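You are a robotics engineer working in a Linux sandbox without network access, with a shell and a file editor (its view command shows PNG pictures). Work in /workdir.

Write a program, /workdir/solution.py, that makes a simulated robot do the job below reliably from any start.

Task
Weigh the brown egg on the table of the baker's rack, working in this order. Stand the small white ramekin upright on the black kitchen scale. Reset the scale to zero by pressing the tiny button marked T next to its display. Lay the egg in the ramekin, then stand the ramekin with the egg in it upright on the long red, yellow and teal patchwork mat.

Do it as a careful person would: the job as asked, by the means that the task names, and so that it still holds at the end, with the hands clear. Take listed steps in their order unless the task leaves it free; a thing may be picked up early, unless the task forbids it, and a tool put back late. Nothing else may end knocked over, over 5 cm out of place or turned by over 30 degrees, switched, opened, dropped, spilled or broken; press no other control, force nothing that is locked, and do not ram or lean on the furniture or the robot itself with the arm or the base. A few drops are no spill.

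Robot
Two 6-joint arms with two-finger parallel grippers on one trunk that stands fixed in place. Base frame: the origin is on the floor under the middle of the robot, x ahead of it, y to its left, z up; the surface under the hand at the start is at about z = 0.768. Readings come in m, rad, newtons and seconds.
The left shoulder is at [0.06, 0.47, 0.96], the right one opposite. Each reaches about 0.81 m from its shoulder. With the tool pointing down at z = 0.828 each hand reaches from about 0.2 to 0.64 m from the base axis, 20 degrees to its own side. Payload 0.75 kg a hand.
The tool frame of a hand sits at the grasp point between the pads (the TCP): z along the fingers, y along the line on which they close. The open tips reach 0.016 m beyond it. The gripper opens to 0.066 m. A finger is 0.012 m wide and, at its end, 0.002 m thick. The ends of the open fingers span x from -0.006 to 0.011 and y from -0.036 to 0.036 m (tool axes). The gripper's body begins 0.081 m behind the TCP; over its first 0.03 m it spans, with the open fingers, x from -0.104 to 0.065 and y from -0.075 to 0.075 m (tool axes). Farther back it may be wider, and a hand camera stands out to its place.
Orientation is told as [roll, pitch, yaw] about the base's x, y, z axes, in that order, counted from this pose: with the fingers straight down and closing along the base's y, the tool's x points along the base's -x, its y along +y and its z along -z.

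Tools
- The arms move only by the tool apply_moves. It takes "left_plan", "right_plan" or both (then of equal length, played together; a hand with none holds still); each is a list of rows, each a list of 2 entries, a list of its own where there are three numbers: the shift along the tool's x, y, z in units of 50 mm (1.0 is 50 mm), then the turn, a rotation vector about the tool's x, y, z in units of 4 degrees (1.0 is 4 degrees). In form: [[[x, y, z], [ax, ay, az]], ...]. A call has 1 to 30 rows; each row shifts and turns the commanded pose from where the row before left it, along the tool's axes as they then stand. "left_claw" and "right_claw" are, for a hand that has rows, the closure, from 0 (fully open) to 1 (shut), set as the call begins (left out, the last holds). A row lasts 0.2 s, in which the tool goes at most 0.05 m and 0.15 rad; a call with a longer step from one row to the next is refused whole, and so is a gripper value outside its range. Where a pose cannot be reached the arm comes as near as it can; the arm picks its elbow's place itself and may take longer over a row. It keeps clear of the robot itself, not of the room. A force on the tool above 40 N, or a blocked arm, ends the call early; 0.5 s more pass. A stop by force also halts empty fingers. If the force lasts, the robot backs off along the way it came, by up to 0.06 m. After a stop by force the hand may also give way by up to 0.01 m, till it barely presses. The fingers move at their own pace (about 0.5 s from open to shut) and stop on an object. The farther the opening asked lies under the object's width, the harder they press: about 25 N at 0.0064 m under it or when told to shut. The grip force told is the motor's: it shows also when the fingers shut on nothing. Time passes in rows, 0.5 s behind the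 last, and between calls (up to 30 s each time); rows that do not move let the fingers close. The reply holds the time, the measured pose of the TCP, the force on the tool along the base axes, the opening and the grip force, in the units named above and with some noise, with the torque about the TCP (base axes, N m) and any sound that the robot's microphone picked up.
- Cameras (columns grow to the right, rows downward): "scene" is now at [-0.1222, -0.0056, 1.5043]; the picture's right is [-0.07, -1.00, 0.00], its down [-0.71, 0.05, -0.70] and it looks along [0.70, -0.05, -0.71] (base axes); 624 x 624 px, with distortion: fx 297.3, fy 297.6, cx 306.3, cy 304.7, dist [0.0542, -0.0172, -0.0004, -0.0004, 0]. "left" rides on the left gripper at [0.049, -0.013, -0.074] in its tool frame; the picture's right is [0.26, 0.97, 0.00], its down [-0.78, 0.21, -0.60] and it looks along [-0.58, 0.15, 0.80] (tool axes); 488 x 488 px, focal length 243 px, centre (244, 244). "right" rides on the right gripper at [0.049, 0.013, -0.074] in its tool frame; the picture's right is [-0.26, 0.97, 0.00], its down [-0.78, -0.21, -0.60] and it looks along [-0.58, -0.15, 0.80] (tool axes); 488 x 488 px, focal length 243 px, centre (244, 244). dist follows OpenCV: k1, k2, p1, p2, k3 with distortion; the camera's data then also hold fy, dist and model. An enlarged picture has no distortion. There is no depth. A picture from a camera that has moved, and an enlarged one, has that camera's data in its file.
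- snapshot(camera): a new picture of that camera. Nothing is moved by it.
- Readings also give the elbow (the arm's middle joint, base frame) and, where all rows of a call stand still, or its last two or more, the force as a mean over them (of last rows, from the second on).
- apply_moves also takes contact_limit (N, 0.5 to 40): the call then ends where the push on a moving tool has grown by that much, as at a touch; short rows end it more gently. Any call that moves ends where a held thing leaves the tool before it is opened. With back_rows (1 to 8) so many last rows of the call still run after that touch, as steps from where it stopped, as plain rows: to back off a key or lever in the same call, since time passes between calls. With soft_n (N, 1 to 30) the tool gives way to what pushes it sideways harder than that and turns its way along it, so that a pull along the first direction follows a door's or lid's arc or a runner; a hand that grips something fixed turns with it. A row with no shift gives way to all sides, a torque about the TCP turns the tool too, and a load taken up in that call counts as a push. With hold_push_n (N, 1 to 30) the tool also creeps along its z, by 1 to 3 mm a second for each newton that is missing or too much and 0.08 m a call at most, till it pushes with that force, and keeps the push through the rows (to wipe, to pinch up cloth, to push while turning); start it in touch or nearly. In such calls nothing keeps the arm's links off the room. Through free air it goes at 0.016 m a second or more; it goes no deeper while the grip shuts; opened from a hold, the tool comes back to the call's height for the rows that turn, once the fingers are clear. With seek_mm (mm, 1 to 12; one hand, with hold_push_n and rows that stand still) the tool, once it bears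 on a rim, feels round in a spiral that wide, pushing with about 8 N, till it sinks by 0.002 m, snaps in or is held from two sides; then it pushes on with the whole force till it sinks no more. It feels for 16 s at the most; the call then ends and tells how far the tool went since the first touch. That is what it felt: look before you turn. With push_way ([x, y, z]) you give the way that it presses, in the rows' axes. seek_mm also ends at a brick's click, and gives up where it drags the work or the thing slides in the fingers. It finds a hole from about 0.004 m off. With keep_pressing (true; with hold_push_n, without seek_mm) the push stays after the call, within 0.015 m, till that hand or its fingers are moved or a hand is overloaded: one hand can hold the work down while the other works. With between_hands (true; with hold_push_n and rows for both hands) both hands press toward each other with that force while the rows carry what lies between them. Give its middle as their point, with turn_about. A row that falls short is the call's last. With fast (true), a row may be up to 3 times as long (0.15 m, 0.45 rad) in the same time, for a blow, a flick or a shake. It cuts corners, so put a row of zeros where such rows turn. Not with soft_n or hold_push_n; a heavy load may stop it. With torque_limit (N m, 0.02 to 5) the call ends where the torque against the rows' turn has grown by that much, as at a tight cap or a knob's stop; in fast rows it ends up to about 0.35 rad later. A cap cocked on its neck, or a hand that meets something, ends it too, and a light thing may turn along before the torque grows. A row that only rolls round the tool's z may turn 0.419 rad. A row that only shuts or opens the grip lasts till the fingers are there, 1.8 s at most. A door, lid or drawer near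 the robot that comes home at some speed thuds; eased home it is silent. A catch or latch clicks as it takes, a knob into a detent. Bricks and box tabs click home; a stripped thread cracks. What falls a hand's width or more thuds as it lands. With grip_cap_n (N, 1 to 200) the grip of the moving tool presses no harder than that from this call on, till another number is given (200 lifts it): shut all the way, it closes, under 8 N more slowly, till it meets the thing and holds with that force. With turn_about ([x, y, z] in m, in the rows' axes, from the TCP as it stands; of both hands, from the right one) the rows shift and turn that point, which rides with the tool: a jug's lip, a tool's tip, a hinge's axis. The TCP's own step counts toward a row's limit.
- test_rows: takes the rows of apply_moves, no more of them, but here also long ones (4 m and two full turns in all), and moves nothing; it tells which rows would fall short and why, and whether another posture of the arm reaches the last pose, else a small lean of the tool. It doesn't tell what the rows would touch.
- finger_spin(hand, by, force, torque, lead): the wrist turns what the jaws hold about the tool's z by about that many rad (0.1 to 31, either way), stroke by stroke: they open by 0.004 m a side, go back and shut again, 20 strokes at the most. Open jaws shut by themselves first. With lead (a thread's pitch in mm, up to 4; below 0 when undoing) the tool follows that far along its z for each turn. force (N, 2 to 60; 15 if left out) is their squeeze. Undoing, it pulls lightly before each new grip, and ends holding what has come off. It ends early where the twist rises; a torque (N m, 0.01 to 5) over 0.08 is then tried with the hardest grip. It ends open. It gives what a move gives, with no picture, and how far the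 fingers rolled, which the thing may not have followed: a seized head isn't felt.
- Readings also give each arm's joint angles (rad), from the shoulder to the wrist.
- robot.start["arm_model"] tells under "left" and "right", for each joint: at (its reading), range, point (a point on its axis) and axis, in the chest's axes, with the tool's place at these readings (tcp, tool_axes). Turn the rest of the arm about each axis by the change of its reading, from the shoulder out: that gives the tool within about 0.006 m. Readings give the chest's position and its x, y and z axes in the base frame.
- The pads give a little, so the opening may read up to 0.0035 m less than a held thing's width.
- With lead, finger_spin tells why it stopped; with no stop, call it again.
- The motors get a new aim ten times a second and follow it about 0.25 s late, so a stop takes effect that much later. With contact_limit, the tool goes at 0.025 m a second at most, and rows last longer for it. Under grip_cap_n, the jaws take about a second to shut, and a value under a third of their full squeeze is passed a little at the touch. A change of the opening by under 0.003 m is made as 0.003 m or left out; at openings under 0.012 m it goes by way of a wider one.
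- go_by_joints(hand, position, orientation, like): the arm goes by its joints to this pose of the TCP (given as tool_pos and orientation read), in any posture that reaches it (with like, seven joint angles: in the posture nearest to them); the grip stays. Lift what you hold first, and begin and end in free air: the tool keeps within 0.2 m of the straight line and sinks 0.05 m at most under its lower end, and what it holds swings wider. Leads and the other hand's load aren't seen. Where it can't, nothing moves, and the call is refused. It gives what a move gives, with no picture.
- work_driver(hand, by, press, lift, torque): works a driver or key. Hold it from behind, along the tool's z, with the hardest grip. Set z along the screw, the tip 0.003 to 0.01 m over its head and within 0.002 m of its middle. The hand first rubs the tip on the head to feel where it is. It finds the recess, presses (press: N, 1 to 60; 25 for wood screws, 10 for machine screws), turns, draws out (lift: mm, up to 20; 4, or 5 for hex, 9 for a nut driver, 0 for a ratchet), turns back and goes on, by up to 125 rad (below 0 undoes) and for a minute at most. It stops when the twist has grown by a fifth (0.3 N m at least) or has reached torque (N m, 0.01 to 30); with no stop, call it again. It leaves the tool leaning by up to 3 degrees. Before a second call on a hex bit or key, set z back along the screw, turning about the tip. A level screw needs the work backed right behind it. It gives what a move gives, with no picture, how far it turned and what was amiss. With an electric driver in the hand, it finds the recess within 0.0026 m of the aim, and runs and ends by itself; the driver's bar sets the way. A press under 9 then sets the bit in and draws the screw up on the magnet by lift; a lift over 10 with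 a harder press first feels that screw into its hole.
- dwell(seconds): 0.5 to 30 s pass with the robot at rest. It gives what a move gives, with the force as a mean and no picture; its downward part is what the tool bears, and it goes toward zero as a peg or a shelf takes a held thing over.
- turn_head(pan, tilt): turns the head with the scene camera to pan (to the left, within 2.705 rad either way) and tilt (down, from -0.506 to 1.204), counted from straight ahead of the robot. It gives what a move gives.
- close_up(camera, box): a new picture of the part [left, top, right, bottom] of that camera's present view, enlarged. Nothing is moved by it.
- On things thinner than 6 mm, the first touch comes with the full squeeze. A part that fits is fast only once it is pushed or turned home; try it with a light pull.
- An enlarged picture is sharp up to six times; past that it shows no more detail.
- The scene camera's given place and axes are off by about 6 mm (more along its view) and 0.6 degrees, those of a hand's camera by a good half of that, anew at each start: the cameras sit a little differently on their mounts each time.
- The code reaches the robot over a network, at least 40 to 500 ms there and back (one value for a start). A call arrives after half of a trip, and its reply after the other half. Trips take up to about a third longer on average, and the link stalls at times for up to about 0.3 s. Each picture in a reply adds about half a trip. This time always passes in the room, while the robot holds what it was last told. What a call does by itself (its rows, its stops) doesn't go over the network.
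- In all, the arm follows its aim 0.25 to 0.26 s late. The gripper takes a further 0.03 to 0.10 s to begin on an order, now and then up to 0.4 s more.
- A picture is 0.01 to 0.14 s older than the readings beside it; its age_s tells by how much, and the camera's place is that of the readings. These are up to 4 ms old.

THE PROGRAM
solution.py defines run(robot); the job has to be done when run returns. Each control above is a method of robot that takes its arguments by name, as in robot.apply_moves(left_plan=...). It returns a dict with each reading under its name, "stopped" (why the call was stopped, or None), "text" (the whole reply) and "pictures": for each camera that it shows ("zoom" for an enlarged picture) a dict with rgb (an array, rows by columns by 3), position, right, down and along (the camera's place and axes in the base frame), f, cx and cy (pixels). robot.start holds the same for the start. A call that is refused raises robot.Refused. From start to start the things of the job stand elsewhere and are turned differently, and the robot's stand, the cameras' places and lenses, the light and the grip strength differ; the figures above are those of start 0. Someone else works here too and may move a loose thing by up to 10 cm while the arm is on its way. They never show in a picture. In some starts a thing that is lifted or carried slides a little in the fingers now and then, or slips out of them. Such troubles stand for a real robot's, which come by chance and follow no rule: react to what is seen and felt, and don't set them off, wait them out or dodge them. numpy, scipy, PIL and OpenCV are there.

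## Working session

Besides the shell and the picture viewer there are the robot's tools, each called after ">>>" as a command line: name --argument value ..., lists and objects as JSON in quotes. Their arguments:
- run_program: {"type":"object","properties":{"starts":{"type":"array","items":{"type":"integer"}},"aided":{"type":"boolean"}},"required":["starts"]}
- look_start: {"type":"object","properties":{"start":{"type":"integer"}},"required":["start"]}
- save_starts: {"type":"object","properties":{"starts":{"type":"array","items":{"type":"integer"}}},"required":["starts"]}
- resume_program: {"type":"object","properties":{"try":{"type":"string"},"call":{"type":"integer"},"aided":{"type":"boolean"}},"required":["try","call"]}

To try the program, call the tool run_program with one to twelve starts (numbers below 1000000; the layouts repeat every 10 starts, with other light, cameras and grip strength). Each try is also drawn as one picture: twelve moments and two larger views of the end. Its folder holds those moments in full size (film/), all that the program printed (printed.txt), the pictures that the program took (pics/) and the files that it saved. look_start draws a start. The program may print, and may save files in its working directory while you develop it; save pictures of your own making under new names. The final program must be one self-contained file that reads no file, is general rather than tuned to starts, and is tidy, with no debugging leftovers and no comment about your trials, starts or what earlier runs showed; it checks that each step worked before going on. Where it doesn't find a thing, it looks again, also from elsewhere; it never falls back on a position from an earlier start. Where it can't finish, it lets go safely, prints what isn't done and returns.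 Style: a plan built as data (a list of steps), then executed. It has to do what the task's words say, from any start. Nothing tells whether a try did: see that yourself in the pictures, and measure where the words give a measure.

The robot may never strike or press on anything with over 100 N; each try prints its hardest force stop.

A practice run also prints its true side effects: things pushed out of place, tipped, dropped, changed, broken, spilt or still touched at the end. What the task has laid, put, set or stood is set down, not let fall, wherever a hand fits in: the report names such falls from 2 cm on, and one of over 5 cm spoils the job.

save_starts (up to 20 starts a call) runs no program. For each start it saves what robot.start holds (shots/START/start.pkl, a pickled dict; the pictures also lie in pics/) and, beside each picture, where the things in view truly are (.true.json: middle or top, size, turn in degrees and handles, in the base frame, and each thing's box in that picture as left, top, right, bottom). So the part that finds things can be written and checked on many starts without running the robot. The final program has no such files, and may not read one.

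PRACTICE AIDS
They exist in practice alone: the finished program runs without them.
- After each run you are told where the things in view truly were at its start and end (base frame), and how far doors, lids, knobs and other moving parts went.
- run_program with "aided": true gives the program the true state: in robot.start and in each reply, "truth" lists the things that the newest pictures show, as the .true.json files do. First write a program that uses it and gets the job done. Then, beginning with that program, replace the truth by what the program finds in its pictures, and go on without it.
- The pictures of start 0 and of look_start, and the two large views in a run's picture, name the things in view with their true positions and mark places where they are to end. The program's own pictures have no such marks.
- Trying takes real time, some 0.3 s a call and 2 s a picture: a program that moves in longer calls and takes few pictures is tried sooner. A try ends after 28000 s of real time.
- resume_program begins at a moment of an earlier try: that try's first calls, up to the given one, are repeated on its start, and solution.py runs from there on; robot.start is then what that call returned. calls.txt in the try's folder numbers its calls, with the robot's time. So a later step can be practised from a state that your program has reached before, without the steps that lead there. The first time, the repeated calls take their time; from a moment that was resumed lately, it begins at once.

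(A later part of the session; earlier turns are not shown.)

```bash
cd /workdir && wc -l src/*.py && cat src/1_head.py src/3_arm.py
```

```text
  153 src/1_head.py
  482 src/2_vision.py
  161 src/3_arm.py
  323 src/4_scene.py
  362 src/5_job.py
   43 src/6_plan.py
 1524 total
"""Weigh an egg: ramekin on the scale, tare, egg in the ramekin, ramekin on the mat.

The head camera surveys the table and checks each step. The left hand does the work and
steers by its own camera. Lengths are in metres and angles in radians, in the base frame.
"""
from functools import lru_cache
from itertools import dropwhile, product
from typing import Callable, NamedTuple

import cv2
import numpy as np
from scipy.ndimage import map_coordinates
from scipy.spatial.transform import Rotation

X, Y, Z = np.eye(3)
DEG = np.pi / 180

# The table, and the sizes of the things on it.
TABLE_Z = 0.77
RAMEKIN_R, RAMEKIN_INNER_R, RAMEKIN_H, RAMEKIN_FLOOR = 0.036, 0.028, 0.035, 0.008
EGG_A, EGG_B, EGG_TAPER = 0.028, 0.0212, 0.10
NEST = (RAMEKIN_FLOOR + 0.024) * Z
MAT_HALF, MAT_H = np.array([0.238, 0.069]), 0.005
BREAD_BOX_SIZE = np.array([0.31, 0.43, 0.23])
SHELF_Z = 1.11

# The scale, counted from the middle of its display, with x toward the pan.
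SCALE_H, SCALE_HALF, SCALE_MIDDLE = 0.018, np.array([0.11, 0.085]), 0.0865 * X
DISPLAY_HALF = np.array([0.0122, 0.030])
PAN, PAN_HALF = 0.1045 * X, 0.07
BUTTON = np.array([0.0, -0.055, 0.003])

# The gripper, in the tool's axes.
OPEN = 0.066
FULL_SQUEEZE = 200
TIP = np.array([0.002, 0.0, 0.016])


class Trouble(Exception):
    """An attempt went wrong; the step may be tried again after a new look."""


# ---------------------------------------------------------------------------- geometry

def turn(vector):
    return cv2.Rodrigues(np.asarray(vector, float))[0]


def turn_vector(matrix):
    return Rotation.from_matrix(matrix).as_rotvec()


def length(vector):
    return np.linalg.norm(vector, axis=-1)


def unit(vector):
    return vector / np.maximum(length(vector), 1e-9)[..., None]


def flat(vector):
    return vector * [1, 1, 0]


def heading(vector):
    return np.arctan2(vector[1], vector[0])


def wrap(angle, period=2 * np.pi):
    return (angle + period / 2) % period - period / 2


def grid(*axes):
    return np.stack(np.meshgrid(*axes, indexing="ij"), -1).reshape(-1, len(axes))


def circle(radius, z=0.0, count=72):
    angles = np.linspace(0, 2 * np.pi, count, endpoint=False)
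    return np.c_[radius * np.cos(angles), radius * np.sin(angles), np.full(count, z)]


def rectangle(half):
    return np.array([[1, 1, 0], [-1, 1, 0], [-1, -1, 0], [1, -1, 0]]) * np.r_[half, 0]


def box_distance(points, low, high):
    """Signed distance of points from a box whose sides follow the axes."""
    excess = np.maximum(low - points, points - high)
    return length(np.maximum(excess, 0)) + np.minimum(excess.max(-1), 0)


def pointing(azimuth, tilt):
    """Tool axes for fingers that lean from straight down toward an azimuth."""
    return turn(azimuth * Z) @ turn(-tilt * Y) @ np.diag([-1.0, 1.0, -1.0])


class Pose(NamedTuple):
    p: np.ndarray
    R: np.ndarray = np.eye(3)

    def __call__(self, points):
        return points @ self.R.T + self.p

    def __matmul__(self, other):
        return Pose(self(other.p), self.R @ other.R)

    def local(self, points):
        return (points - self.p) @ self.R

    def inverse(self):
        return Pose(-self.p @ self.R, self.R.T)

    def shifted(self, shift):
        return Pose(self.p + shift, self.R)

    def nudged(self, change):
        return Pose(self.p + change[:3], turn(change[3:]) @ self.R)

    def toward(self, other, share):
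        return self.nudged(share * np.r_[other.p - self.p, turn_vector(other.R @ self.R.T)])

    @property
    def yaw(self):
        return heading(self.R[:, 0])

    @property
    def lean(self):
        return np.arccos(np.clip(self.R[2, 2], -1, 1))


def between(start, goal, shift, angle):
    """Evenly spaced poses after start, up to and with goal."""
    turned = length(turn_vector(start.R.T @ goal.R))
    count = int(np.ceil(max(length(goal.p - start.p) / shift, turned / angle, 1)))
    return [start.toward(goal, (i + 1) / count) for i in range(count)]


def robust_fit(misses, start, information, outlier):
    """Gauss-Newton fit that discounts misses beyond outlier and leans toward zero.

    Returns the values and their information matrix.
    """
    values = np.array(start, float)
    for _ in range(3):
        miss = misses(values)
        slopes = np.stack([(misses(values + 1e-5 * step) - miss) / 1e-5
                           for step in np.eye(len(values))], 1)
        weighted = slopes.T / (1 + (miss / outlier) ** 2)
        known = weighted @ slopes + information
        values -= np.linalg.solve(known, weighted @ miss + information @ values)
    return values, known




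# ---------------------------------------------------------------------------- moving

def finger(opening, side):
    """Points on the outside of one finger, in the tool's axes."""
    return np.array([[x, side * (opening / 2 + y), TIP[2] - back]
                     for back in (0, 0.004, 0.008, 0.012, 0.016, 0.022, 0.035, 0.05)
                     for x in (-0.003 - 0.336 * back, TIP[0], 0.007 + 0.206 * back)
                     for y in (0.05 * back, 0.0014 + 0.43 * back)])


def knuckle(opening, side):
    profile = [(-0.02, -0.035), (0.024, -0.037), (0.031, -0.045), (0.031, -0.06), (0.02, -0.081), (-0.03, -0.081)]
    return np.array([[x, side * (opening / 2 + y), z] for x, z in profile for y in (0.004, 0.027)])


GRIPPER_BODY = np.vstack([grid([-0.03, 0.03], np.linspace(-0.075, 0.075, 5), [-0.081, -0.11]),
                          grid([0.065], [-0.028, 0.002], [-0.074, -0.095]),
                          grid([-0.104, -0.06], [-0.022, 0.022], [-0.09, -0.14]),
                          grid([-0.035, 0.035], [-0.035, 0.035], [-0.16, -0.23])])


def gripper(opening):
    parts = [part(opening, side) for part in (finger, knuckle) for side in (-1, 1)]
    return np.vstack(parts + [GRIPPER_BODY])


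class Arm:
    """An arm whose soft joints trail their command and read a little wrong.

    A joint sticks until its command is ahead by some play, so the commands lead the path.
    error holds the offsets of the six joints and a shift, from the read pose to the true one.
    """
    play = np.array([2.7, 22, 6.5, 2.5, 3.7, 3.5]) / 1000

    def __init__(self, robot, side):
        self.robot, self.side, self.reply = robot, side, robot.start
        model = robot.start["arm_model"][side]
        points = np.array(model["point"] + [model["tcp"]]) + robot.start["chest position"]
        self.shoulder = points[1]
        self.upper, self.fore, self.hand = length(points[[3, 5, 7]] - points[[1, 3, 5]])
        self.error = np.zeros(9)
        self.bias = np.zeros(6)
        self.squeeze = FULL_SQUEEZE
        self.command = self.reading = self.read(robot.start)
        self.shoulder_end = self.joints(self.reading)[1] + model["range"][1][1] - model["at"][1]

    def read(self, reply):
        angles = Rotation.from_euler("xyz", reply[self.side + "_orientation"])
        return Pose(np.array(reply[self.side + "_tool_pos"]), angles.as_matrix() @ pointing(0, 0))

    def place(self, joints):
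        waist, shoulder, elbow = joints[:3]
        upper = turn(waist * Z) @ turn(shoulder * Y)
        fore = upper @ turn(elbow * Y)
        hand = fore @ turn(joints[3] * Z) @ turn(joints[4] * Y) @ turn(joints[5] * Z)
        links = self.upper * upper + self.fore * fore + self.hand * hand
        return Pose(self.shoulder + links[:, 2], hand)

    def joints(self, pose):
        wrist = pose.p - self.hand * pose.R[:, 2] - self.shoulder
        cosine = (wrist @ wrist - self.upper ** 2 - self.fore ** 2) / (2 * self.upper * self.fore)
        elbow = np.arccos(np.clip(cosine, -1, 1))
        shoulder = (np.arctan2(length(wrist[:2]), wrist[2])
                    - np.arctan2(self.fore * np.sin(elbow), self.upper + self.fore * np.cos(elbow)))
        hand = (turn(heading(wrist) * Z) @ turn((shoulder + elbow) * Y)).T @ pose.R
        return np.array([heading(wrist), shoulder, elbow, heading(hand[:, 2]),
                         np.arccos(np.clip(hand[2, 2], -1, 1)), np.arctan2(hand[2, 1], -hand[2, 0])])

    def true_pose(self, error):
        return self.place(self.joints(self.reading) + error[:6]).shifted(error[6:])

    def joints_for(self, pose):
        """What the joints will read when the tool truly stands at the pose."""
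        return self.joints(pose.shifted(-self.error[6:])) - self.error[:6]

    @property
    def pose(self):
        return self.true_pose(self.error)

    @property
    def opening(self):
        return self.reply[self.side + "_gripper_width"]

    def strain(self, pose):
        """A cost that soars as the elbow or the wrist straightens or a joint nears its end."""
        _, shoulder, elbow, roll, pitch, spin = self.joints_for(pose)
        room = np.maximum([self.shoulder_end + 0.01 - shoulder, elbow, pitch], 0.002)
        return (np.sum((np.array([0.05, 0.75, 0.4]) / room) ** [2, 4, 4])
                + (pitch / 1.9) ** 8 + (roll / 1.9) ** 8 + (spin / 2.3) ** 8)

    def sag(self, joints):
        """How far the joints rest from their command when friction holds nothing."""
        _, shoulder, elbow, _, pitch, _ = joints
        return self.bias + [0, 0.005 + 0.027 * np.sin(shoulder), 0.0075, 0,
                            0.0036 * np.sin(shoulder + elbow + pitch), 0]

    def send(self, commands, opening=None):
        """Run the commanded poses as rows. A call that ends early raises Trouble."""
        rows = []
        for command in commands:
            for pose in between(self.command, command, 0.048, 0.145):
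                step = self.command.inverse() @ pose
                rows.append([(step.p / 0.05).tolist(), (turn_vector(step.R) / (4 * DEG)).tolist()])
                self.command = pose
        options = {"grip_cap_n": self.squeeze}
        if opening is not None:
            options[self.side + "_claw"] = float(np.clip(1 - opening / OPEN, 0, 1))
        for first in range(0, len(rows), 30):
            self.reply = self.robot.apply_moves(**{self.side + "_plan": rows[first:first + 30]}, **options)
            self.reading = self.read(self.reply)
            reason = self.reply["stopped"] or next((key for key in self.reply if "out of reach" in key), None)
            if reason:
                joints = self.joints(self.reading)
                self.command = self.place(joints - self.sag(joints))
                raise Trouble(f"the {self.side} arm stopped: {reason}")

    def follow(self, path, opening=None, learn=True):
        """Go along a path of true poses, and come to rest with the joints amid their play."""
        joints = self.joints(self.reading)
        lead = self.joints(self.command) - joints + self.sag(joints)
        commands = []
        for pose in path:
            step = self.joints_for(pose) - joints
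            joints = joints + step
            lead = np.clip(lead + step * self.play / 0.0012, -self.play, self.play)
            commands.append(self.place(joints - self.sag(joints) + lead))
        self.send(commands + commands[-1:] * 3 + [self.place(joints - self.sag(joints))], opening)
        if learn:
            miss = np.clip(self.joints(self.reading) - joints, -0.006, 0.006)
            self.bias += 0.35 * miss * (abs(lead) == self.play)

    def go(self, goal, step=0.02, opening=None, learn=True):
        self.follow(between(self.pose, goal, step, 5 * step), opening, learn)

    def settle(self, goal, tolerance, step=0.02, opening=None):
        """Go to the goal, and mend what is left over."""
        self.go(goal, step, opening)
        for _ in range(4):
            if length(self.pose.p - goal.p) < tolerance:
                return
            self.go(Pose(goal.p, self.pose.R), 0.004)
        if length(self.pose.p - goal.p) > tolerance + 0.004:
            raise Trouble("the hand doesn't get to its place")

    def realign(self):
        """Set the commanded pose outright, in free air; at first and after a stop it is only guessed."""
        angles = Rotation.from_matrix(self.command.R @ pointing(0, 0).T).as_euler("xyz")
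        self.reply = self.robot.go_by_joints(hand=self.side, position=self.command.p.tolist(),
                                             orientation=angles.tolist(),
                                             like=list(self.reply[self.side + "_joint angles"]))
        self.reading = self.read(self.reply)
        self.bias[:] = 0
        if self.reply["stopped"]:
            raise Trouble(f"the {self.side} arm stopped: {self.reply['stopped']}")

    def shut(self):
        """Shut the fingers, and return the opening that they come to."""
        self.send([self.command], 0)
        return self.opening
```

```bash
cd /workdir && cat src/5_job.py src/6_plan.py
```

```text
# ---------------------------------------------------------------------------- doing

PARKING = {"left": Pose(np.array([0.25, 0.33, 0.99]), pointing(-30 * DEG, 0)),
           "right": Pose(np.array([0.25, -0.42, 1.02]), pointing(0, 0))}
FINGERTIP_VIEWS = [Pose(np.array([0.225, y, 0.99]), pointing(0, tilt * DEG))
                   for y, tilt in [(0.1, -26), (0.04, -22), (0.16, -30)]]
LOOKOUTS = [Pose(np.array([0.33, y, 0.93]), pointing(azimuth * DEG, 0))
            for y, azimuth in [(0.25, 0), (0.1, 0), (-0.05, -20)]]
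WALL_R = (RAMEKIN_R + RAMEKIN_INNER_R) / 2
EGG_HOLD = TIP - 0.007 * Z
EGG_FORCE = 10
EGG_SKEW = 25 * DEG


def cheapest(options, what):
    """The choice of the cheapest (cost, choice) pair, unless even that one is too hard."""
    cost, choice = min(options, key=lambda option: option[0], default=(np.inf, None))
    if cost > 150:
        raise Trouble(f"there is no way to {what}")
    return choice


def holding(axes, point, at):
    """The tool pose with these axes that brings a point of the tool to a place."""
    return Pose(at - axes @ point, axes)


class Job:
    def __init__(self, robot):
        self.arm, self.spare = Arm(robot, "left"), Arm(robot, "right")
        self.scene = Scene(robot, self.arm)
        self.scale, self.ramekin, self.egg = self.scene.things
        self.prepared = False
        self.taken_from = None
        self.presses = 0
        self.tared = self.weighed = False

    def prepare(self):
        self.spare.go(PARKING["right"], 0.035)
        self.arm.realign()
        for pose in FINGERTIP_VIEWS:
            self.arm.go(pose, 0.035, OPEN)
            if self.scene.calibrate():
                break
        self.arm.go(PARKING["left"], 0.035)
        self.scene.aim_head(0.0)
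        self.prepared = True

    # How far the job has got.

    def take_stock(self):
        """Find everything, if need be from other places, and read the scale."""
        scene = self.scene
        scene.survey()
        for pan in (0.3, -0.3, 0.0):
            if scene.missing:
                scene.aim_head(pan)
                scene.survey()
        if scene.missing:
            for pose in LOOKOUTS:
                if scene.missing:
                    self.travel(pose, OPEN)
                    scene.search_by_hand()
            self.park()
        if scene.missing:
            raise Trouble(f"the {scene.missing[0].name} isn't found")
        if self.ramekin_on_scale() and self.presses and not self.weighed:
            zero = scene.display_reads_zero()
            if scene.nested:
                self.weighed = self.tared and zero is not True
            else:
                self.tared = zero is True

    def ramekin_on_scale(self):
        spot = self.scale.pose.local(self.ramekin.pose.p) - PAN
        return self.weighed or abs(spot[:2]).max() < PAN_HALF - RAMEKIN_R

    def scale_tared(self):
        return self.tared

    def egg_weighed(self):
        return self.weighed and self.scene.nested

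    def ramekin_on_mat(self):
        return self.scene.mat.margin(self.ramekin.pose.p) > 0.005

    # Moves that all steps share.

    def outward(self, point):
        return heading(point - self.arm.shoulder)

    def travel(self, goal, opening=None):
        self.arm.follow(self.scene.route(goal, 0.011 if self.scene.held else 0.02), opening)

    def park(self):
        self.travel(PARKING["left"])

    def see(self, thing):
        """Look at a thing with the hand camera, and return how far it is from where it was thought.

        A full hand follows a thing that has been moved; an empty one leaves it to a new survey.
        """
        scene = self.scene
        place, before = thing.pose.p, self.arm.pose.local(thing.pose.p)
        seen = thing in scene.look() or (scene.held and thing in scene.look(0.12))
        if not seen or (not scene.held and length(thing.pose.p - place) > 0.02):
            raise Trouble(f"the {thing.name} isn't where it was")
        return length(self.arm.pose.local(thing.pose.p) - before)

    def close_in(self, thing, choose, opening, height):
        """Bring the hand to a height above the pose that choose gives, and return that pose."""
        goal = choose()
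        try:
            for _ in range(4):
                self.travel(self.scene.standoff(goal), OPEN)
                self.see(thing)
                last, goal = goal, choose()
                offset = goal.p - thing.pose.p
                if length(goal.p - last.p) < 0.02:
                    self.arm.settle(goal.shifted(height * Z), 0.003, opening=opening)
                    if self.see(thing) < 0.008:
                        return Pose(thing.pose.p + offset, goal.R)
            raise Trouble(f"the {thing.name} doesn't stay put")
        finally:
            self.scene.tried.append(goal)

    def take(self, thing, force, widths):
        """Shut the fingers, lift a little, and make sure that the thing came along."""
        arm, scene = self.arm, self.scene
        self.taken_from = thing.pose
        arm.squeeze = force
        arm.shut()
        scene.held, scene.grip = thing, arm.pose.inverse() @ thing.pose
        if widths[0] < arm.opening < widths[1]:
            arm.settle(arm.pose.shifted(0.014 * Z), 0.004, 0.005)
        if not widths[0] < arm.opening < widths[1]:
            self.let_go()
            raise Trouble(f"the {thing.name} isn't in the fingers")
        scene.look()

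    def let_go(self, slack=0.007):
        """Open no wider than needed, sparing an egg beside the finger, and draw the hand up."""
        arm, scene = self.arm, self.scene
        beside_egg = scene.held is self.ramekin and scene.nested
        goal = arm.pose.shifted(0.002 * self.off_wall(arm.pose) if beside_egg else 0)
        scene.release()
        arm.go(goal, opening=np.clip(arm.opening + slack, 0.015, OPEN), learn=False)
        arm.squeeze = FULL_SQUEEZE
        arm.go(goal.shifted(0.03 * Z), 0.006)

    def placings(self, grip, places, spared):
        """Ways to bring a held thing to any of the (cost, point) places, keeping its lean to the tool."""
        level = grip.inverse()
        azimuth = heading(np.cross(level.R[:, 1], Z))
        for (cost, point), swing in product(places, np.arange(-45, 46, 15) * DEG):
            pose = Pose(point, turn((self.outward(point) + swing - azimuth) * Z)) @ level
            yield cost + swing ** 2 + self.scene.effort(pose, 0.02, spared), pose

    # After trouble.

    def put_down(self, where_it_was):
        """Set down what is held, where it was taken or else right below."""
        arm, scene, thing = self.arm, self.scene, self.scene.held
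        if where_it_was:
            self.travel((self.taken_from @ scene.grip.inverse()).shifted(0.014 * Z))
        scene.carry_along()
        drop = thing.pose.p - scene.rested(thing, thing.pose).p
        arm.go(arm.pose.shifted(-drop - 0.002 * Z), 0.004, learn=False)
        self.let_go()

    def withdraw(self):
        """Draw the hand back from the rack without a plan, as when there seems to be no free way."""
        pose = self.arm.pose
        clear = pose.shifted(np.clip(TABLE_Z + 0.1 - pose.p[2], 0, 0.03) * Z)
        self.arm.go(clear, 0.008, learn=False)
        self.arm.go(clear.shifted(0.06 * unit(flat(self.arm.shoulder - pose.p))), 0.015, learn=False)

    def recover(self, refused):
        """Get the hand empty and parked."""
        arm, scene = self.arm, self.scene
        scene.distrust_hand()
        for attempt in range(4):
            try:
                if scene.held and arm.shut() < 0.003:
                    self.let_go()
                if scene.held:
                    self.put_down(where_it_was=attempt == 0)
                if attempt or arm.pose.p[2] < TABLE_Z + 0.07:
                    self.withdraw()
                self.park()
                arm.realign()
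                return
            except (Trouble, refused) as trouble:
                print("While making room:", trouble)

    # The ramekin.

    def pan_places(self):
        spots = np.vstack([np.zeros(3), circle(0.015, count=4)])
        return [(60 * length(spot), self.scale.pose(PAN + spot)) for spot in spots]

    def mat_places(self):
        mat = self.scene.mat
        spots = mat.pose(grid(np.arange(-0.19, 0.2, 0.01), [-0.012, 0, 0.012], [0]))
        spots = spots[np.argsort(length(spots - self.arm.shoulder))[:18]]
        return [((0.028 / max(mat.margin(spot), 0.001)) ** 4, spot) for spot in spots]

    def rim_grasp(self, azimuth, tilt, side, depth):
        axes = pointing(azimuth - self.ramekin.pose.yaw, tilt)
        wall = side * WALL_R * axes[:, 1] + (RAMEKIN_H - depth / 2) * Z
        return self.ramekin.pose @ holding(axes, TIP - depth / 2 / np.cos(tilt) * Z, wall)

    def off_wall(self, pose):
        """The way along the closing line that leads out of the ramekin."""
        return unit((pose.p - self.ramekin.pose.p) @ pose.R[:, 1] * pose.R[:, 1])

    def choose_rim_grasp(self, places, depth):
        """A grasp of the wall that suits the places too; with the egg inside, beside the egg."""
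        ramekin, options = self.ramekin, []
        for tilt, side in product(np.arange(0, 46, 5) * DEG, (-1, 1)):
            grip = self.rim_grasp(0, tilt, side, depth).inverse() @ ramekin.pose
            later = min(cost for cost, _ in self.placings(grip, places, [ramekin]))
            for swing in np.arange(-100, 101, 10) * DEG:
                pose = self.rim_grasp(self.outward(ramekin.pose.p) + swing, tilt, side, depth)
                cost = later + swing ** 2 / 2 + 2 * tilt ** 2 + self.scene.effort(pose, 0.03, [ramekin])
                if self.scene.nested:
                    gap = self.egg.distance(pose(finger(0.012, -side))).min()
                    cost += (max(0.002 - gap, 0) / 0.0012) ** 2
                options.append((cost, pose))
        return cheapest(options, "take the ramekin")

    def take_ramekin(self, places):
        arm, scene, ramekin = self.arm, self.scene, self.ramekin
        depth, opening, tolerance = (0.009, 0.016, 0.001) if scene.nested else (0.018, 0.032, 0.003)
        grasp = self.close_in(ramekin, lambda: self.choose_rim_grasp(places(self), depth), opening, 0.032)
        arm.settle(grasp.shifted((depth + 0.006) * Z), tolerance, 0.004)
        arm.go(grasp, 0.003, learn=False)
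        self.take(ramekin, FULL_SQUEEZE, (0.003, 0.014))
        if scene.grip.local(TIP)[2] > RAMEKIN_H - 0.0035:
            raise Trouble("the fingers have too little of the rim")

    def stand_ramekin(self, places):
        arm, scene = self.arm, self.scene

        def choose():
            return cheapest(self.placings(scene.grip, places(self), []), "stand the ramekin there")

        self.travel(choose().shifted(0.014 * Z))
        scene.look()
        goal = choose()
        arm.settle(goal.shifted(0.008 * Z), 0.003, 0.01)
        arm.go(goal.shifted(-0.004 * Z), 0.003, learn=False)
        self.let_go(0.007 if scene.nested else 0.02)

    # The button.

    def choose_press(self):
        button = self.scale.pose(BUTTON)
        options = []
        for swing, tilt in product(np.arange(-60, 61, 15) * DEG, np.arange(0, 31, 5) * DEG):
            pose = holding(pointing(self.outward(button) + swing, tilt), TIP, button)
            options.append((swing ** 2 + 8 * tilt ** 2 + self.scene.effort(pose, 0, [self.scale]), pose))
        return cheapest(options, "press the button")

    def press_tare(self):
        arm = self.arm
        touch = self.close_in(self.scale, self.choose_press, 0.05, 0.02)
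        arm.shut()
        arm.settle(touch.shifted(0.006 * Z), 0.0012, 0.005)
        self.presses += 1
        arm.go(touch.shifted(-0.011 * min(self.presses, 4) * Z), 0.003, learn=False)
        arm.go(touch.shifted(0.025 * Z), 0.008, learn=False)

    # The egg.

    def egg_releases(self, grip):
        """Ways to hold the egg in the ramekin's mouth. It is as long as that is wide, so it must slant."""
        nest = self.ramekin.pose.p + NEST
        for swing, tilt in product(np.arange(-45, 46, 15) * DEG, np.arange(-20, 46, 5) * DEG):
            pose = holding(pointing(self.outward(nest) + swing, tilt), grip.p, nest)
            slant = np.arcsin(abs((pose @ grip).R[2, 0]))
            cost = ((slant - 45 * DEG) / (8 * DEG)) ** 2 + 4 * swing ** 2 + 2 * tilt ** 2
            yield cost + self.scene.effort(pose, 0.05, [self.ramekin, self.egg]), pose

    def choose_egg_grasp(self):
        """Across the egg's waist if that can be reached, else askew, in order to fetch it nearer."""
        egg, options = self.egg, []
        far = length(egg.pose.p - self.arm.shoulder) > 0.74
        for tilt in (np.arange(40, 61, 2.5) if far else np.arange(0, 61, 5)) * DEG:
            grip = holding(pointing(0, tilt), EGG_HOLD, np.zeros(3)).inverse()
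            later = min(cost for cost, _ in self.egg_releases(grip))
            for skew, short in product(np.arange(-180, 180, 7.5) * DEG, (0, 0.003, 0.006) if far else (0,)):
                if abs(wrap(egg.pose.yaw + skew - self.outward(egg.pose.p))) < 100 * DEG:
                    askew, stagger = abs(wrap(skew, np.pi)), abs(np.sin(2 * skew))
                    hold = EGG_HOLD + (short - 0.004 * stagger * np.sin(tilt)) * Z + short / 2 * X
                    pose = holding(pointing(egg.pose.yaw + skew, tilt), hold, egg.pose.p)
                    cost = 8 * stagger ** 2 + (short / 0.0015) ** 2 + (later if askew < EGG_SKEW else 20)
                    options.append((cost + 2 * tilt ** 2 + self.scene.effort(pose, OPEN, [egg]), pose))
        return cheapest(options, "take the egg")

    def take_egg(self):
        for _ in range(3):
            grasp = self.close_in(self.egg, self.choose_egg_grasp, OPEN, 0.025)
            self.arm.settle(grasp, 0.002, 0.005)
            self.scene.look()
            self.take(self.egg, EGG_FORCE, (0.034, 0.061))
            if self.arm.opening < 2 * EGG_B + 0.004:
                return
            self.fetch_egg()
        raise Trouble("the egg can't be taken by its waist")

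    def choose_egg_berth(self):
        """A free place on the table where the egg will lie end-on to the arm."""
        scene, grip, options = self.scene, self.scene.grip, []
        level = turn(-self.egg.pose.yaw * Z) @ self.arm.pose.R
        level = turn(np.cross((level @ grip.R)[:, 0], X)) @ level
        spots = np.c_[TABLE_AREA, np.full(len(TABLE_AREA), self.egg.rests_at)][::7]
        room = np.min([scene.rack.table_margin(spots), scene.rack.distance(spots) - 0.02,
                       -self.scale.margin(spots), -scene.mat.margin(spots) - RAMEKIN_R + 0.02], 0)
        costs = ((0.05 / np.maximum(room, 0.001)) ** 4 + ((length(spots - self.arm.shoulder) - 0.63) / 0.03) ** 2
                 + 10 * length(spots - self.egg.pose.p))
        for i, swing, end, roll in product(np.argsort(costs)[:40:4], np.arange(-45, 46, 15) * DEG, (0, np.pi),
                                           np.arange(-30, 31, 15) * DEG):
            axes = turn((self.outward(spots[i]) + swing + end) * Z) @ turn(roll * X) @ level
            pose = holding(axes, grip.p, spots[i])
            options.append((costs[i] + 8 * swing ** 2 + roll ** 2 + scene.effort(pose, OPEN), pose))
        return cheapest(options, "lay the egg down nearer")

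    def fetch_egg(self):
        goal = self.choose_egg_berth()
        self.travel(goal.shifted(0.012 * Z))
        self.arm.go(goal.shifted(-0.002 * Z), 0.003, learn=False)
        self.let_go(0.02)

    def egg_over_ramekin(self, axes):
        """The pose with the held egg in the ramekin's mouth and the fingertips just above the rim.

        Opened inside the ramekin, the fingers would wedge.
        """
        pose = holding(axes, self.scene.grip.p, self.ramekin.pose(NEST))
        lowest = pose(gripper(self.arm.opening))[:, 2].min()
        return pose.shifted((self.ramekin.pose.p[2] + RAMEKIN_H - lowest) * Z)

    def choose_egg_release(self):
        return cheapest(self.egg_releases(self.scene.grip), "lay the egg in the ramekin")

    def lay_egg(self):
        arm = self.arm
        for _ in range(3):
            axes = self.choose_egg_release().R
            self.travel(self.egg_over_ramekin(axes).shifted(0.032 * Z))
            if self.see(self.ramekin) < 0.015:
                break
        arm.settle(self.egg_over_ramekin(axes).shifted(0.022 * Z), 0.0015, 0.008)
        self.see(self.ramekin)
        if not self.ramekin_on_scale():
            raise Trouble("the ramekin has left the scale")
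        arm.settle(self.egg_over_ramekin(axes), 0.002, 0.003)
        self.scene.look()
        self.let_go()


# ---------------------------------------------------------------------------- the plan

class Step(NamedTuple):
    words: str
    actions: list
    done: Callable


PLAN = [
    Step("stand the ramekin on the scale",
         [(Job.take_ramekin, Job.pan_places), (Job.stand_ramekin, Job.pan_places)], Job.ramekin_on_scale),
    Step("reset the scale to zero",
         [(Job.press_tare,)], Job.scale_tared),
    Step("lay the egg in the ramekin",
         [(Job.take_egg,), (Job.lay_egg,)], Job.egg_weighed),
    Step("stand the ramekin with the egg on the mat",
         [(Job.take_ramekin, Job.mat_places), (Job.stand_ramekin, Job.mat_places)], Job.ramekin_on_mat),
]
ROUNDS = 14


def run(robot):
    """Look, do the first step that isn't done, and look again, until all are done."""
    job = Job(robot)
    undone = PLAN
    for rounds_left in reversed(range(ROUNDS)):
        try:
            if not job.prepared:
                job.prepare()
            job.take_stock()
            undone = list(dropwhile(lambda step: step.done(job), PLAN))
            if not undone or not rounds_left:
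                break
            print("Next:", undone[0].words)
            for action, *arguments in undone[0].actions:
                action(job, *arguments)
            job.park()
        except (Trouble, robot.Refused) as trouble:
            print("Trouble:", trouble)
            job.recover(robot.Refused)
    print("Not done: " + "; ".join(step.words for step in undone) if undone else "All steps are done.")
```

```bash
cd /workdir && cat src/4_scene.py
```

```text
# ---------------------------------------------------------------------------- keeping track

def spread(shift, height, tilt, yaw):
    return np.array([shift, shift, height, tilt, tilt, yaw])


JOINT_SPREAD = np.array([0.5, 0.5, 0.5, 2.0, 2.0, 2.0]) * DEG
HAND_SPREAD = np.r_[JOINT_SPREAD, 0.015, 0.012, 0.004]
TABLE_AREA = grid(np.arange(0.2, 0.9, 0.004), np.arange(-0.55, 0.55, 0.004))


def finger_edges(opening):
    """Points along the edges of both fingertips, and the way that each edge runs."""
    points, ways = [], []
    for side in (-1, 1):
        front, back = (np.array([x, side * opening / 2, TIP[2]]) for x in (0.007, -0.0029))
        for start, way in [(front, back - front), (back, 0.02 * np.array([-0.336, side * 0.087, -1])),
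                           (front + side * 0.0014 * Y, 0.02 * np.array([0.206, side * 0.429, -1]))]:
            points += [start + share * way for share in np.linspace(0.15, 0.85, 12)]
            ways += [unit(way)] * 12
    return np.array(points), np.array(ways)


class Scene:
    """Where the things are. One Kalman filter joins their poses and the hand's error.

    A held thing has the pose grip in the tool's axes; an egg in the ramekin has the pose
    nested in the ramekin's.
    """

    def __init__(self, robot, arm):
        self.robot, self.arm = robot, arm
        self.scale, self.ramekin, self.egg = self.things = [Scale(), Ramekin(), Egg()]
        self.mat, self.rack = Mat(), Rack()
        self.held = self.grip = self.nested = self.head = None
        self.told_mount = self.mount = (arm.reading.inverse()
                                        @ View.told_pose(robot.start["pictures"][arm.side]))
        self.head_gains, self.hand_gains = white_balance(robot.start["pictures"]["scene"]), np.ones(3)
        self.tried = []
        self.doubt = np.diag(np.r_[HAND_SPREAD, np.ones(18)] ** 2)
        self.looked_from = arm.joints(arm.reading)

    def slot(self, thing):
        first = 9 + 6 * self.things.index(thing)
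        return slice(first, first + 6)

    def others(self, thing):
        return [other for other in (self.ramekin, self.egg) if other is not thing and other.pose]

    @property
    def missing(self):
        return [thing for thing in [self.mat, self.rack] + self.things if not thing.pose]

    def carry_along(self):
        if self.held:
            self.held.pose = self.arm.pose @ self.grip
        if self.nested and self.ramekin.pose:
            self.egg.pose = self.ramekin.pose @ self.nested

    def relocate(self, thing, pose, shift):
        """Take a new pose for a thing, good to about shift, and forget what was known of it."""
        thing.pose, slot = pose, self.slot(thing)
        height, tilt = (0.0005, 0.003) if thing.lies_level(pose) else (0.0015, 0.1)
        self.doubt[slot] = self.doubt[:, slot] = 0
        self.doubt[slot, slot] = np.diag(spread(shift, height, tilt, thing.yaw_spread) ** 2)
        if thing is self.egg and self.over_ramekin(pose.p):
            self.nested = Pose(NEST, self.ramekin.pose.R.T @ pose.R)
        self.carry_along()

    def distrust_hand(self):
        self.doubt[:9, :9] += np.diag((HAND_SPREAD / 2) ** 2)

    # What stands on what.

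    def floors(self, thing, pose):
        """The heights at which a thing may rest, highest first, each with a test of the place."""
        if thing is self.ramekin and not thing.lies_level(pose):
            return [(TABLE_Z + RAMEKIN_R * np.sin(pose.lean), lambda point: True)]
        floors = [(TABLE_Z, lambda point: True)]
        if thing is not self.scale:
            if self.mat.pose:
                floors.append((self.mat.rests_at, lambda point: self.mat.margin(point) > -RAMEKIN_R))
            if self.scale.pose:
                floors.append((self.scale.rests_at, lambda point: self.scale.margin(point) > 0))
        if thing is self.egg and self.ramekin.pose:
            floors.append((self.ramekin.pose(NEST)[2] - EGG_B, self.over_ramekin))
        return [(height + thing.rests_at - TABLE_Z, test) for height, test in floors[::-1]]

    def over_ramekin(self, point):
        return self.ramekin.pose and length(flat(point - self.ramekin.pose(NEST))) < 0.015

    def rested(self, thing, pose, eye=None):
        """The pose at which the thing rests on something: right below, or as seen from the eye."""
        eye = pose.p + Z if eye is None else eye
        for height, test in self.floors(thing, pose):
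            point = eye + (pose.p - eye) * (height - eye[2]) / (pose.p[2] - eye[2])
            if test(point):
                return Pose(point, turn(pose.yaw * Z) if thing.lies_level(pose) else pose.R)

    def release(self):
        """Note that the held thing has come to rest right below the hand."""
        self.carry_along()
        thing, self.held = self.held, None
        self.relocate(thing, self.rested(thing, thing.pose), 0.004)

    # The head camera.

    def aim_head(self, pan):
        self.robot.turn_head(pan=pan, tilt=0.85)
        self.head = View(self.robot.snapshot(camera="scene")["pictures"]["scene"], self.head_gains)

    def head_view(self, point, zoom):
        size = np.array(self.head.free.shape[::-1])
        half = size.min() / zoom / 2
        centre = np.clip(self.head.pixels(point), half, size - half)
        box = np.r_[centre - half, centre + half].round().astype(int).tolist()
        return View(self.robot.close_up(camera="scene", box=box)["pictures"]["zoom"], self.head_gains)

    def find_furniture(self, view, things):
        for thing in things:
            sighting = thing.find(view)
            thing.pose = sighting.pose if sighting else thing.pose

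    def survey(self):
        """Find the things anew. The scale, the ramekin or the egg has no pose afterwards if it isn't seen."""
        self.find_furniture(self.head_view(np.array([0.52, 0, TABLE_Z]), 1.8), [self.mat, self.rack])
        view_at = lru_cache()(lambda y: self.head_view(np.array([0.5, y, TABLE_Z]), 3.1))
        for thing in self.things:
            if thing is self.egg and self.ramekin.pose and self.check_nest(self.head_view(self.ramekin.pose.p, 6)):
                break
            if not any(self.confirm(thing, view) or self.search(thing, view)
                       for view in map(view_at, (0.12, -0.25, 0.4))):
                thing.pose = None

    def check_nest(self, view):
        """Whether the egg is in the ramekin."""
        if self.ramekin.looks_filled(view):
            self.nested = self.nested or Pose(NEST, turn(np.pi / 2 * Y))
            self.carry_along()
        elif self.nested:
            self.nested = self.egg.pose = None
        return self.nested

    def confirm(self, thing, view):
        """Whether the thing is still where it was thought to be."""
        if not thing.pose:
            return False
        others, slot = self.others(thing), self.slot(thing)
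        sighting = thing.refine(view, thing.pose, spread(0.006, 0.006, 0.01, 0.1), others)
        self.doubt[slot, slot] += np.diag(spread(0.002, 0, 0, 0.01) ** 2)
        return (thing.credible(view, sighting, others) and sighting.support > 0.6
                and length(sighting.pose.p - thing.pose.p) < 0.008)

    def search(self, thing, view, shift=0.005):
        """Look for the thing all over the table."""
        area = TABLE_AREA
        if self.rack.pose:
            points = np.c_[area, np.full(len(area), TABLE_Z + 0.02)]
            area = area[(self.rack.distance(points) > 0) & (self.rack.table_margin(points) > -0.02)]
        sighting = thing.search(view, area, self.others(thing) if thing is self.egg else ())
        if sighting:
            self.relocate(thing, self.rested(thing, sighting.pose, view.camera.p), shift)
        return sighting

    def display_reads_zero(self):
        """True or False, or None if the display can't be read."""
        view = self.head_view(self.scale.pose.p, 6)
        sighting = self.scale.track(view, 0.02, spread(0.02, 0.001, 0.001, 0.1))
        return sighting and self.scale.reads_zero(view, sighting.pose)

    # The hand camera.

    def hand_picture(self, box=None):
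        side = self.arm.side
        picture = (self.robot.close_up(camera=side, box=box)["pictures"]["zoom"] if box
                   else self.robot.snapshot(camera=side)["pictures"][side])
        self.arm.reading = View.told_pose(picture) @ self.told_mount.inverse()
        return picture

    def calibrate(self):
        """Fit the camera's place on the gripper to the open fingertips, dark against a light ground."""
        picture = self.hand_picture([110, 70, 370, 330])
        self.hand_gains = white_balance(picture)
        view = View(picture, self.hand_gains, self.told_mount)
        points, ways = finger_edges(OPEN)
        middles = np.repeat([finger(OPEN, side).mean(0) for side in (-1, 1)], len(points) // 2, 0)
        change = np.zeros(6)
        for reach in (36, 24, 14, 8, 4, 3):
            camera = self.told_mount.nudged(change)
            pixels = view.pixels(points, camera)
            normals = unit(view.pixels(points + 0.001 * ways, camera) - pixels)[:, ::-1] * [1, -1]
            normals *= np.sign(np.sum(normals * (view.pixels(middles, camera) - pixels), 1))[:, None]
            pixels, found = find_edges(view, pixels, normals, reach, ANY_LIGHT)
            edges = Edges(points[found], pixels[found], normals[found])

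            def misses(values):
                return edges.misses(view, Pose(np.zeros(3)), self.told_mount.nudged(values))

            change, _ = robust_fit(misses, change, np.diag(9 / spread(0.004, 0.004, 0.007, 0.007) ** 2), reach / 3)
        if np.sum(abs(misses(change)) < 1.5) < 0.6 * len(points):
            return False
        self.mount = self.told_mount.nudged(change)
        return True

    def hand_view(self):
        view = View(self.hand_picture(), self.hand_gains, self.mount)
        for side, part in product((-1, 1), (finger, knuckle)):
            view.cover(part(self.arm.opening, side))
        view.camera = self.arm.pose @ self.mount
        self.carry_along()
        return view

    def search_by_hand(self):
        view = self.hand_view()
        self.find_furniture(view, [thing for thing in (self.mat, self.rack) if not thing.pose])
        for thing in self.things:
            if not thing.pose and self.search(thing, view, 0.02) and thing is self.ramekin:
                self.check_nest(view)

    def look(self, reach=0.035):
        """Take a picture with the hand camera, learn from it, and return the things that it shows."""
        view = self.hand_view()
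        joints = self.arm.joints(self.arm.reading)
        drift = min(0.03 + 0.4 * length(joints - self.looked_from), 0.5) * np.r_[JOINT_SPREAD, [0.003] * 3]
        self.doubt[:9, :9] += np.diag(drift ** 2)
        self.looked_from = joints
        seen = [self.held] if self.held and self.check_grip(view) else []
        for thing in self.things:
            if thing is not self.held and not (thing is self.egg and self.nested) and self.locate(thing, view, reach):
                seen.append(thing)
                view.camera = self.arm.pose @ self.mount
        return seen

    def check_grip(self, view):
        sighting = self.held.track(view, 0.012, spread(0.006, 0.006, 0.15, 0.15), self.others(self.held))
        if sighting:
            self.grip = self.arm.pose.inverse() @ sighting.pose
            self.carry_along()
        return sighting

    def locate(self, thing, view, reach):
        turns = np.sqrt(np.diag(self.doubt)[self.slot(thing)][3:] + 0.04 ** 2)
        sighting = thing.track(view, reach, np.r_[[0.02] * 3, turns], self.others(thing))
        if not sighting:
            return False
        if sighting.pose.R[:, 0] @ thing.pose.R[:, 0] < 0:
            thing.pose = Pose(thing.pose.p, thing.pose.R @ turn(np.pi * Z))
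        if not self.fuse(thing, view, sighting.pose):
            self.relocate(thing, self.rested(thing, sighting.pose), 0.03)
            return self.fuse(thing, view, sighting.pose)
        return True

    def fuse(self, thing, view, seen):
        """Correct the hand and the things by one sighting, unless that would be too big a surprise."""
        slot = self.slot(thing)
        points, normals = thing.outline(view, seen)
        clear = thing.unhidden(view, seen(points), self.others(thing))
        edges = Edges(points[clear], view.pixels(seen(points[clear])), normals[clear])

        def misses(values):
            camera = self.arm.true_pose(self.arm.error + values[:9]) @ self.mount
            return edges.misses(view, thing.pose.nudged(values[slot]), camera) / 3

        information = np.linalg.inv(self.doubt)
        change, known = robust_fit(misses, np.zeros(len(information)), information, 1000)
        if change @ information @ change > 25:
            return False
        self.doubt = np.linalg.inv(known)
        self.arm.error += change[:9]
        for each in self.things:
            each.pose = each.pose and each.pose.nudged(change[self.slot(each)])
        self.carry_along()
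        return True

    # Room to move.

    def crowding(self, points, berth, spared=()):
        """A cost that soars as a cloud of points comes nearer than berth to anything."""
        spared = [*spared, self.held]
        if self.nested and self.ramekin in spared:
            spared.append(self.egg)
        ground = TABLE_Z + MAT_H * (self.mat.margin(points) > -RAMEKIN_R if self.mat.pose else 0)
        gaps = [points[..., 2] - ground] + ([self.rack.distance(points) - 0.006] if self.rack.pose else [])
        gaps += [thing.distance(points) for thing in self.things if thing.pose and thing not in spared]
        return sum((berth / np.maximum(gap.min(-1), 0.001)) ** 3 for gap in gaps)

    def effort(self, pose, opening, spared=()):
        """The cost of working at a pose, with room to rise from it. What was tried before costs more."""
        points = pose(np.vstack([gripper(opening), GRIPPER_BODY + 0.025 * pose.R[2] - 0.025 * Z]))
        again = sum(np.exp(-(length(pose.p - old.p) / 0.03) ** 2) * max(pose.R[:, 1] @ old.R[:, 1], 0) ** 12
                    for old in self.tried)
        return self.arm.strain(pose) + self.crowding(points, 0.009, spared) + 6 * again

    def standoff(self, goal):
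        """A pose back from the goal, to look from; nearer where the shelf is in the way."""
        poses = [goal.shifted(0.025 * Z - back * goal.R[:, 2]) for back in (0.05, 0.04, 0.03, 0.025)]
        return next((pose for pose in poses if self.rack.distance(pose(GRIPPER_BODY)).min() > 0.025), poses[-1])

    def route(self, goal, berth):
        """The easiest of some paths to the goal, each rising just enough to keep a berth."""
        start = self.arm.pose
        shape = np.vstack([gripper(self.arm.opening)] + ([self.grip(self.held.hull[::5])] if self.held else []))
        middle, lifts = start.toward(goal, 0.5), np.arange(0, 0.1, 0.004)
        dip = min(start.p[2], goal.p[2]) - middle.p[2]
        routes = []
        for detour in np.vstack([np.zeros(3), dip * Z, circle(0.06, dip, 6), circle(0.13, dip, 6)]):
            via = middle.shifted(detour)
            path = [start] + between(start, via, 0.018, 0.12) + between(via, goal, 0.018, 0.12)
            costs = np.array([self.crowding(pose(shape) + lifts[:, None, None] * Z, berth) for pose in path])
            least = lifts[(costs + 2 * lifts / berth).argmin(1)]
            apart = abs(np.subtract.outer(*[np.arange(len(path))] * 2))
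            rise = (least - 0.012 * apart).max(1)
            path = [pose.shifted(height * Z) for pose, height in zip(path, rise)]
            worst = max(self.arm.strain(pose) + self.crowding(pose(shape), berth / 2) for pose in path[1:])
            routes.append((worst + 100 * rise.max() + 15 * length(flat(detour)), path))
            if routes[-1][0] < 1.5 + self.arm.strain(start) + self.arm.strain(goal):
                break
        cost, path = min(routes, key=lambda route: route[0])
        if cost > 200:
            raise Trouble("there is no free way")
        return between(start, path[0], 0.01, 0.1) + path[1:-1] + between(path[-1], goal, 0.01, 0.1)
```

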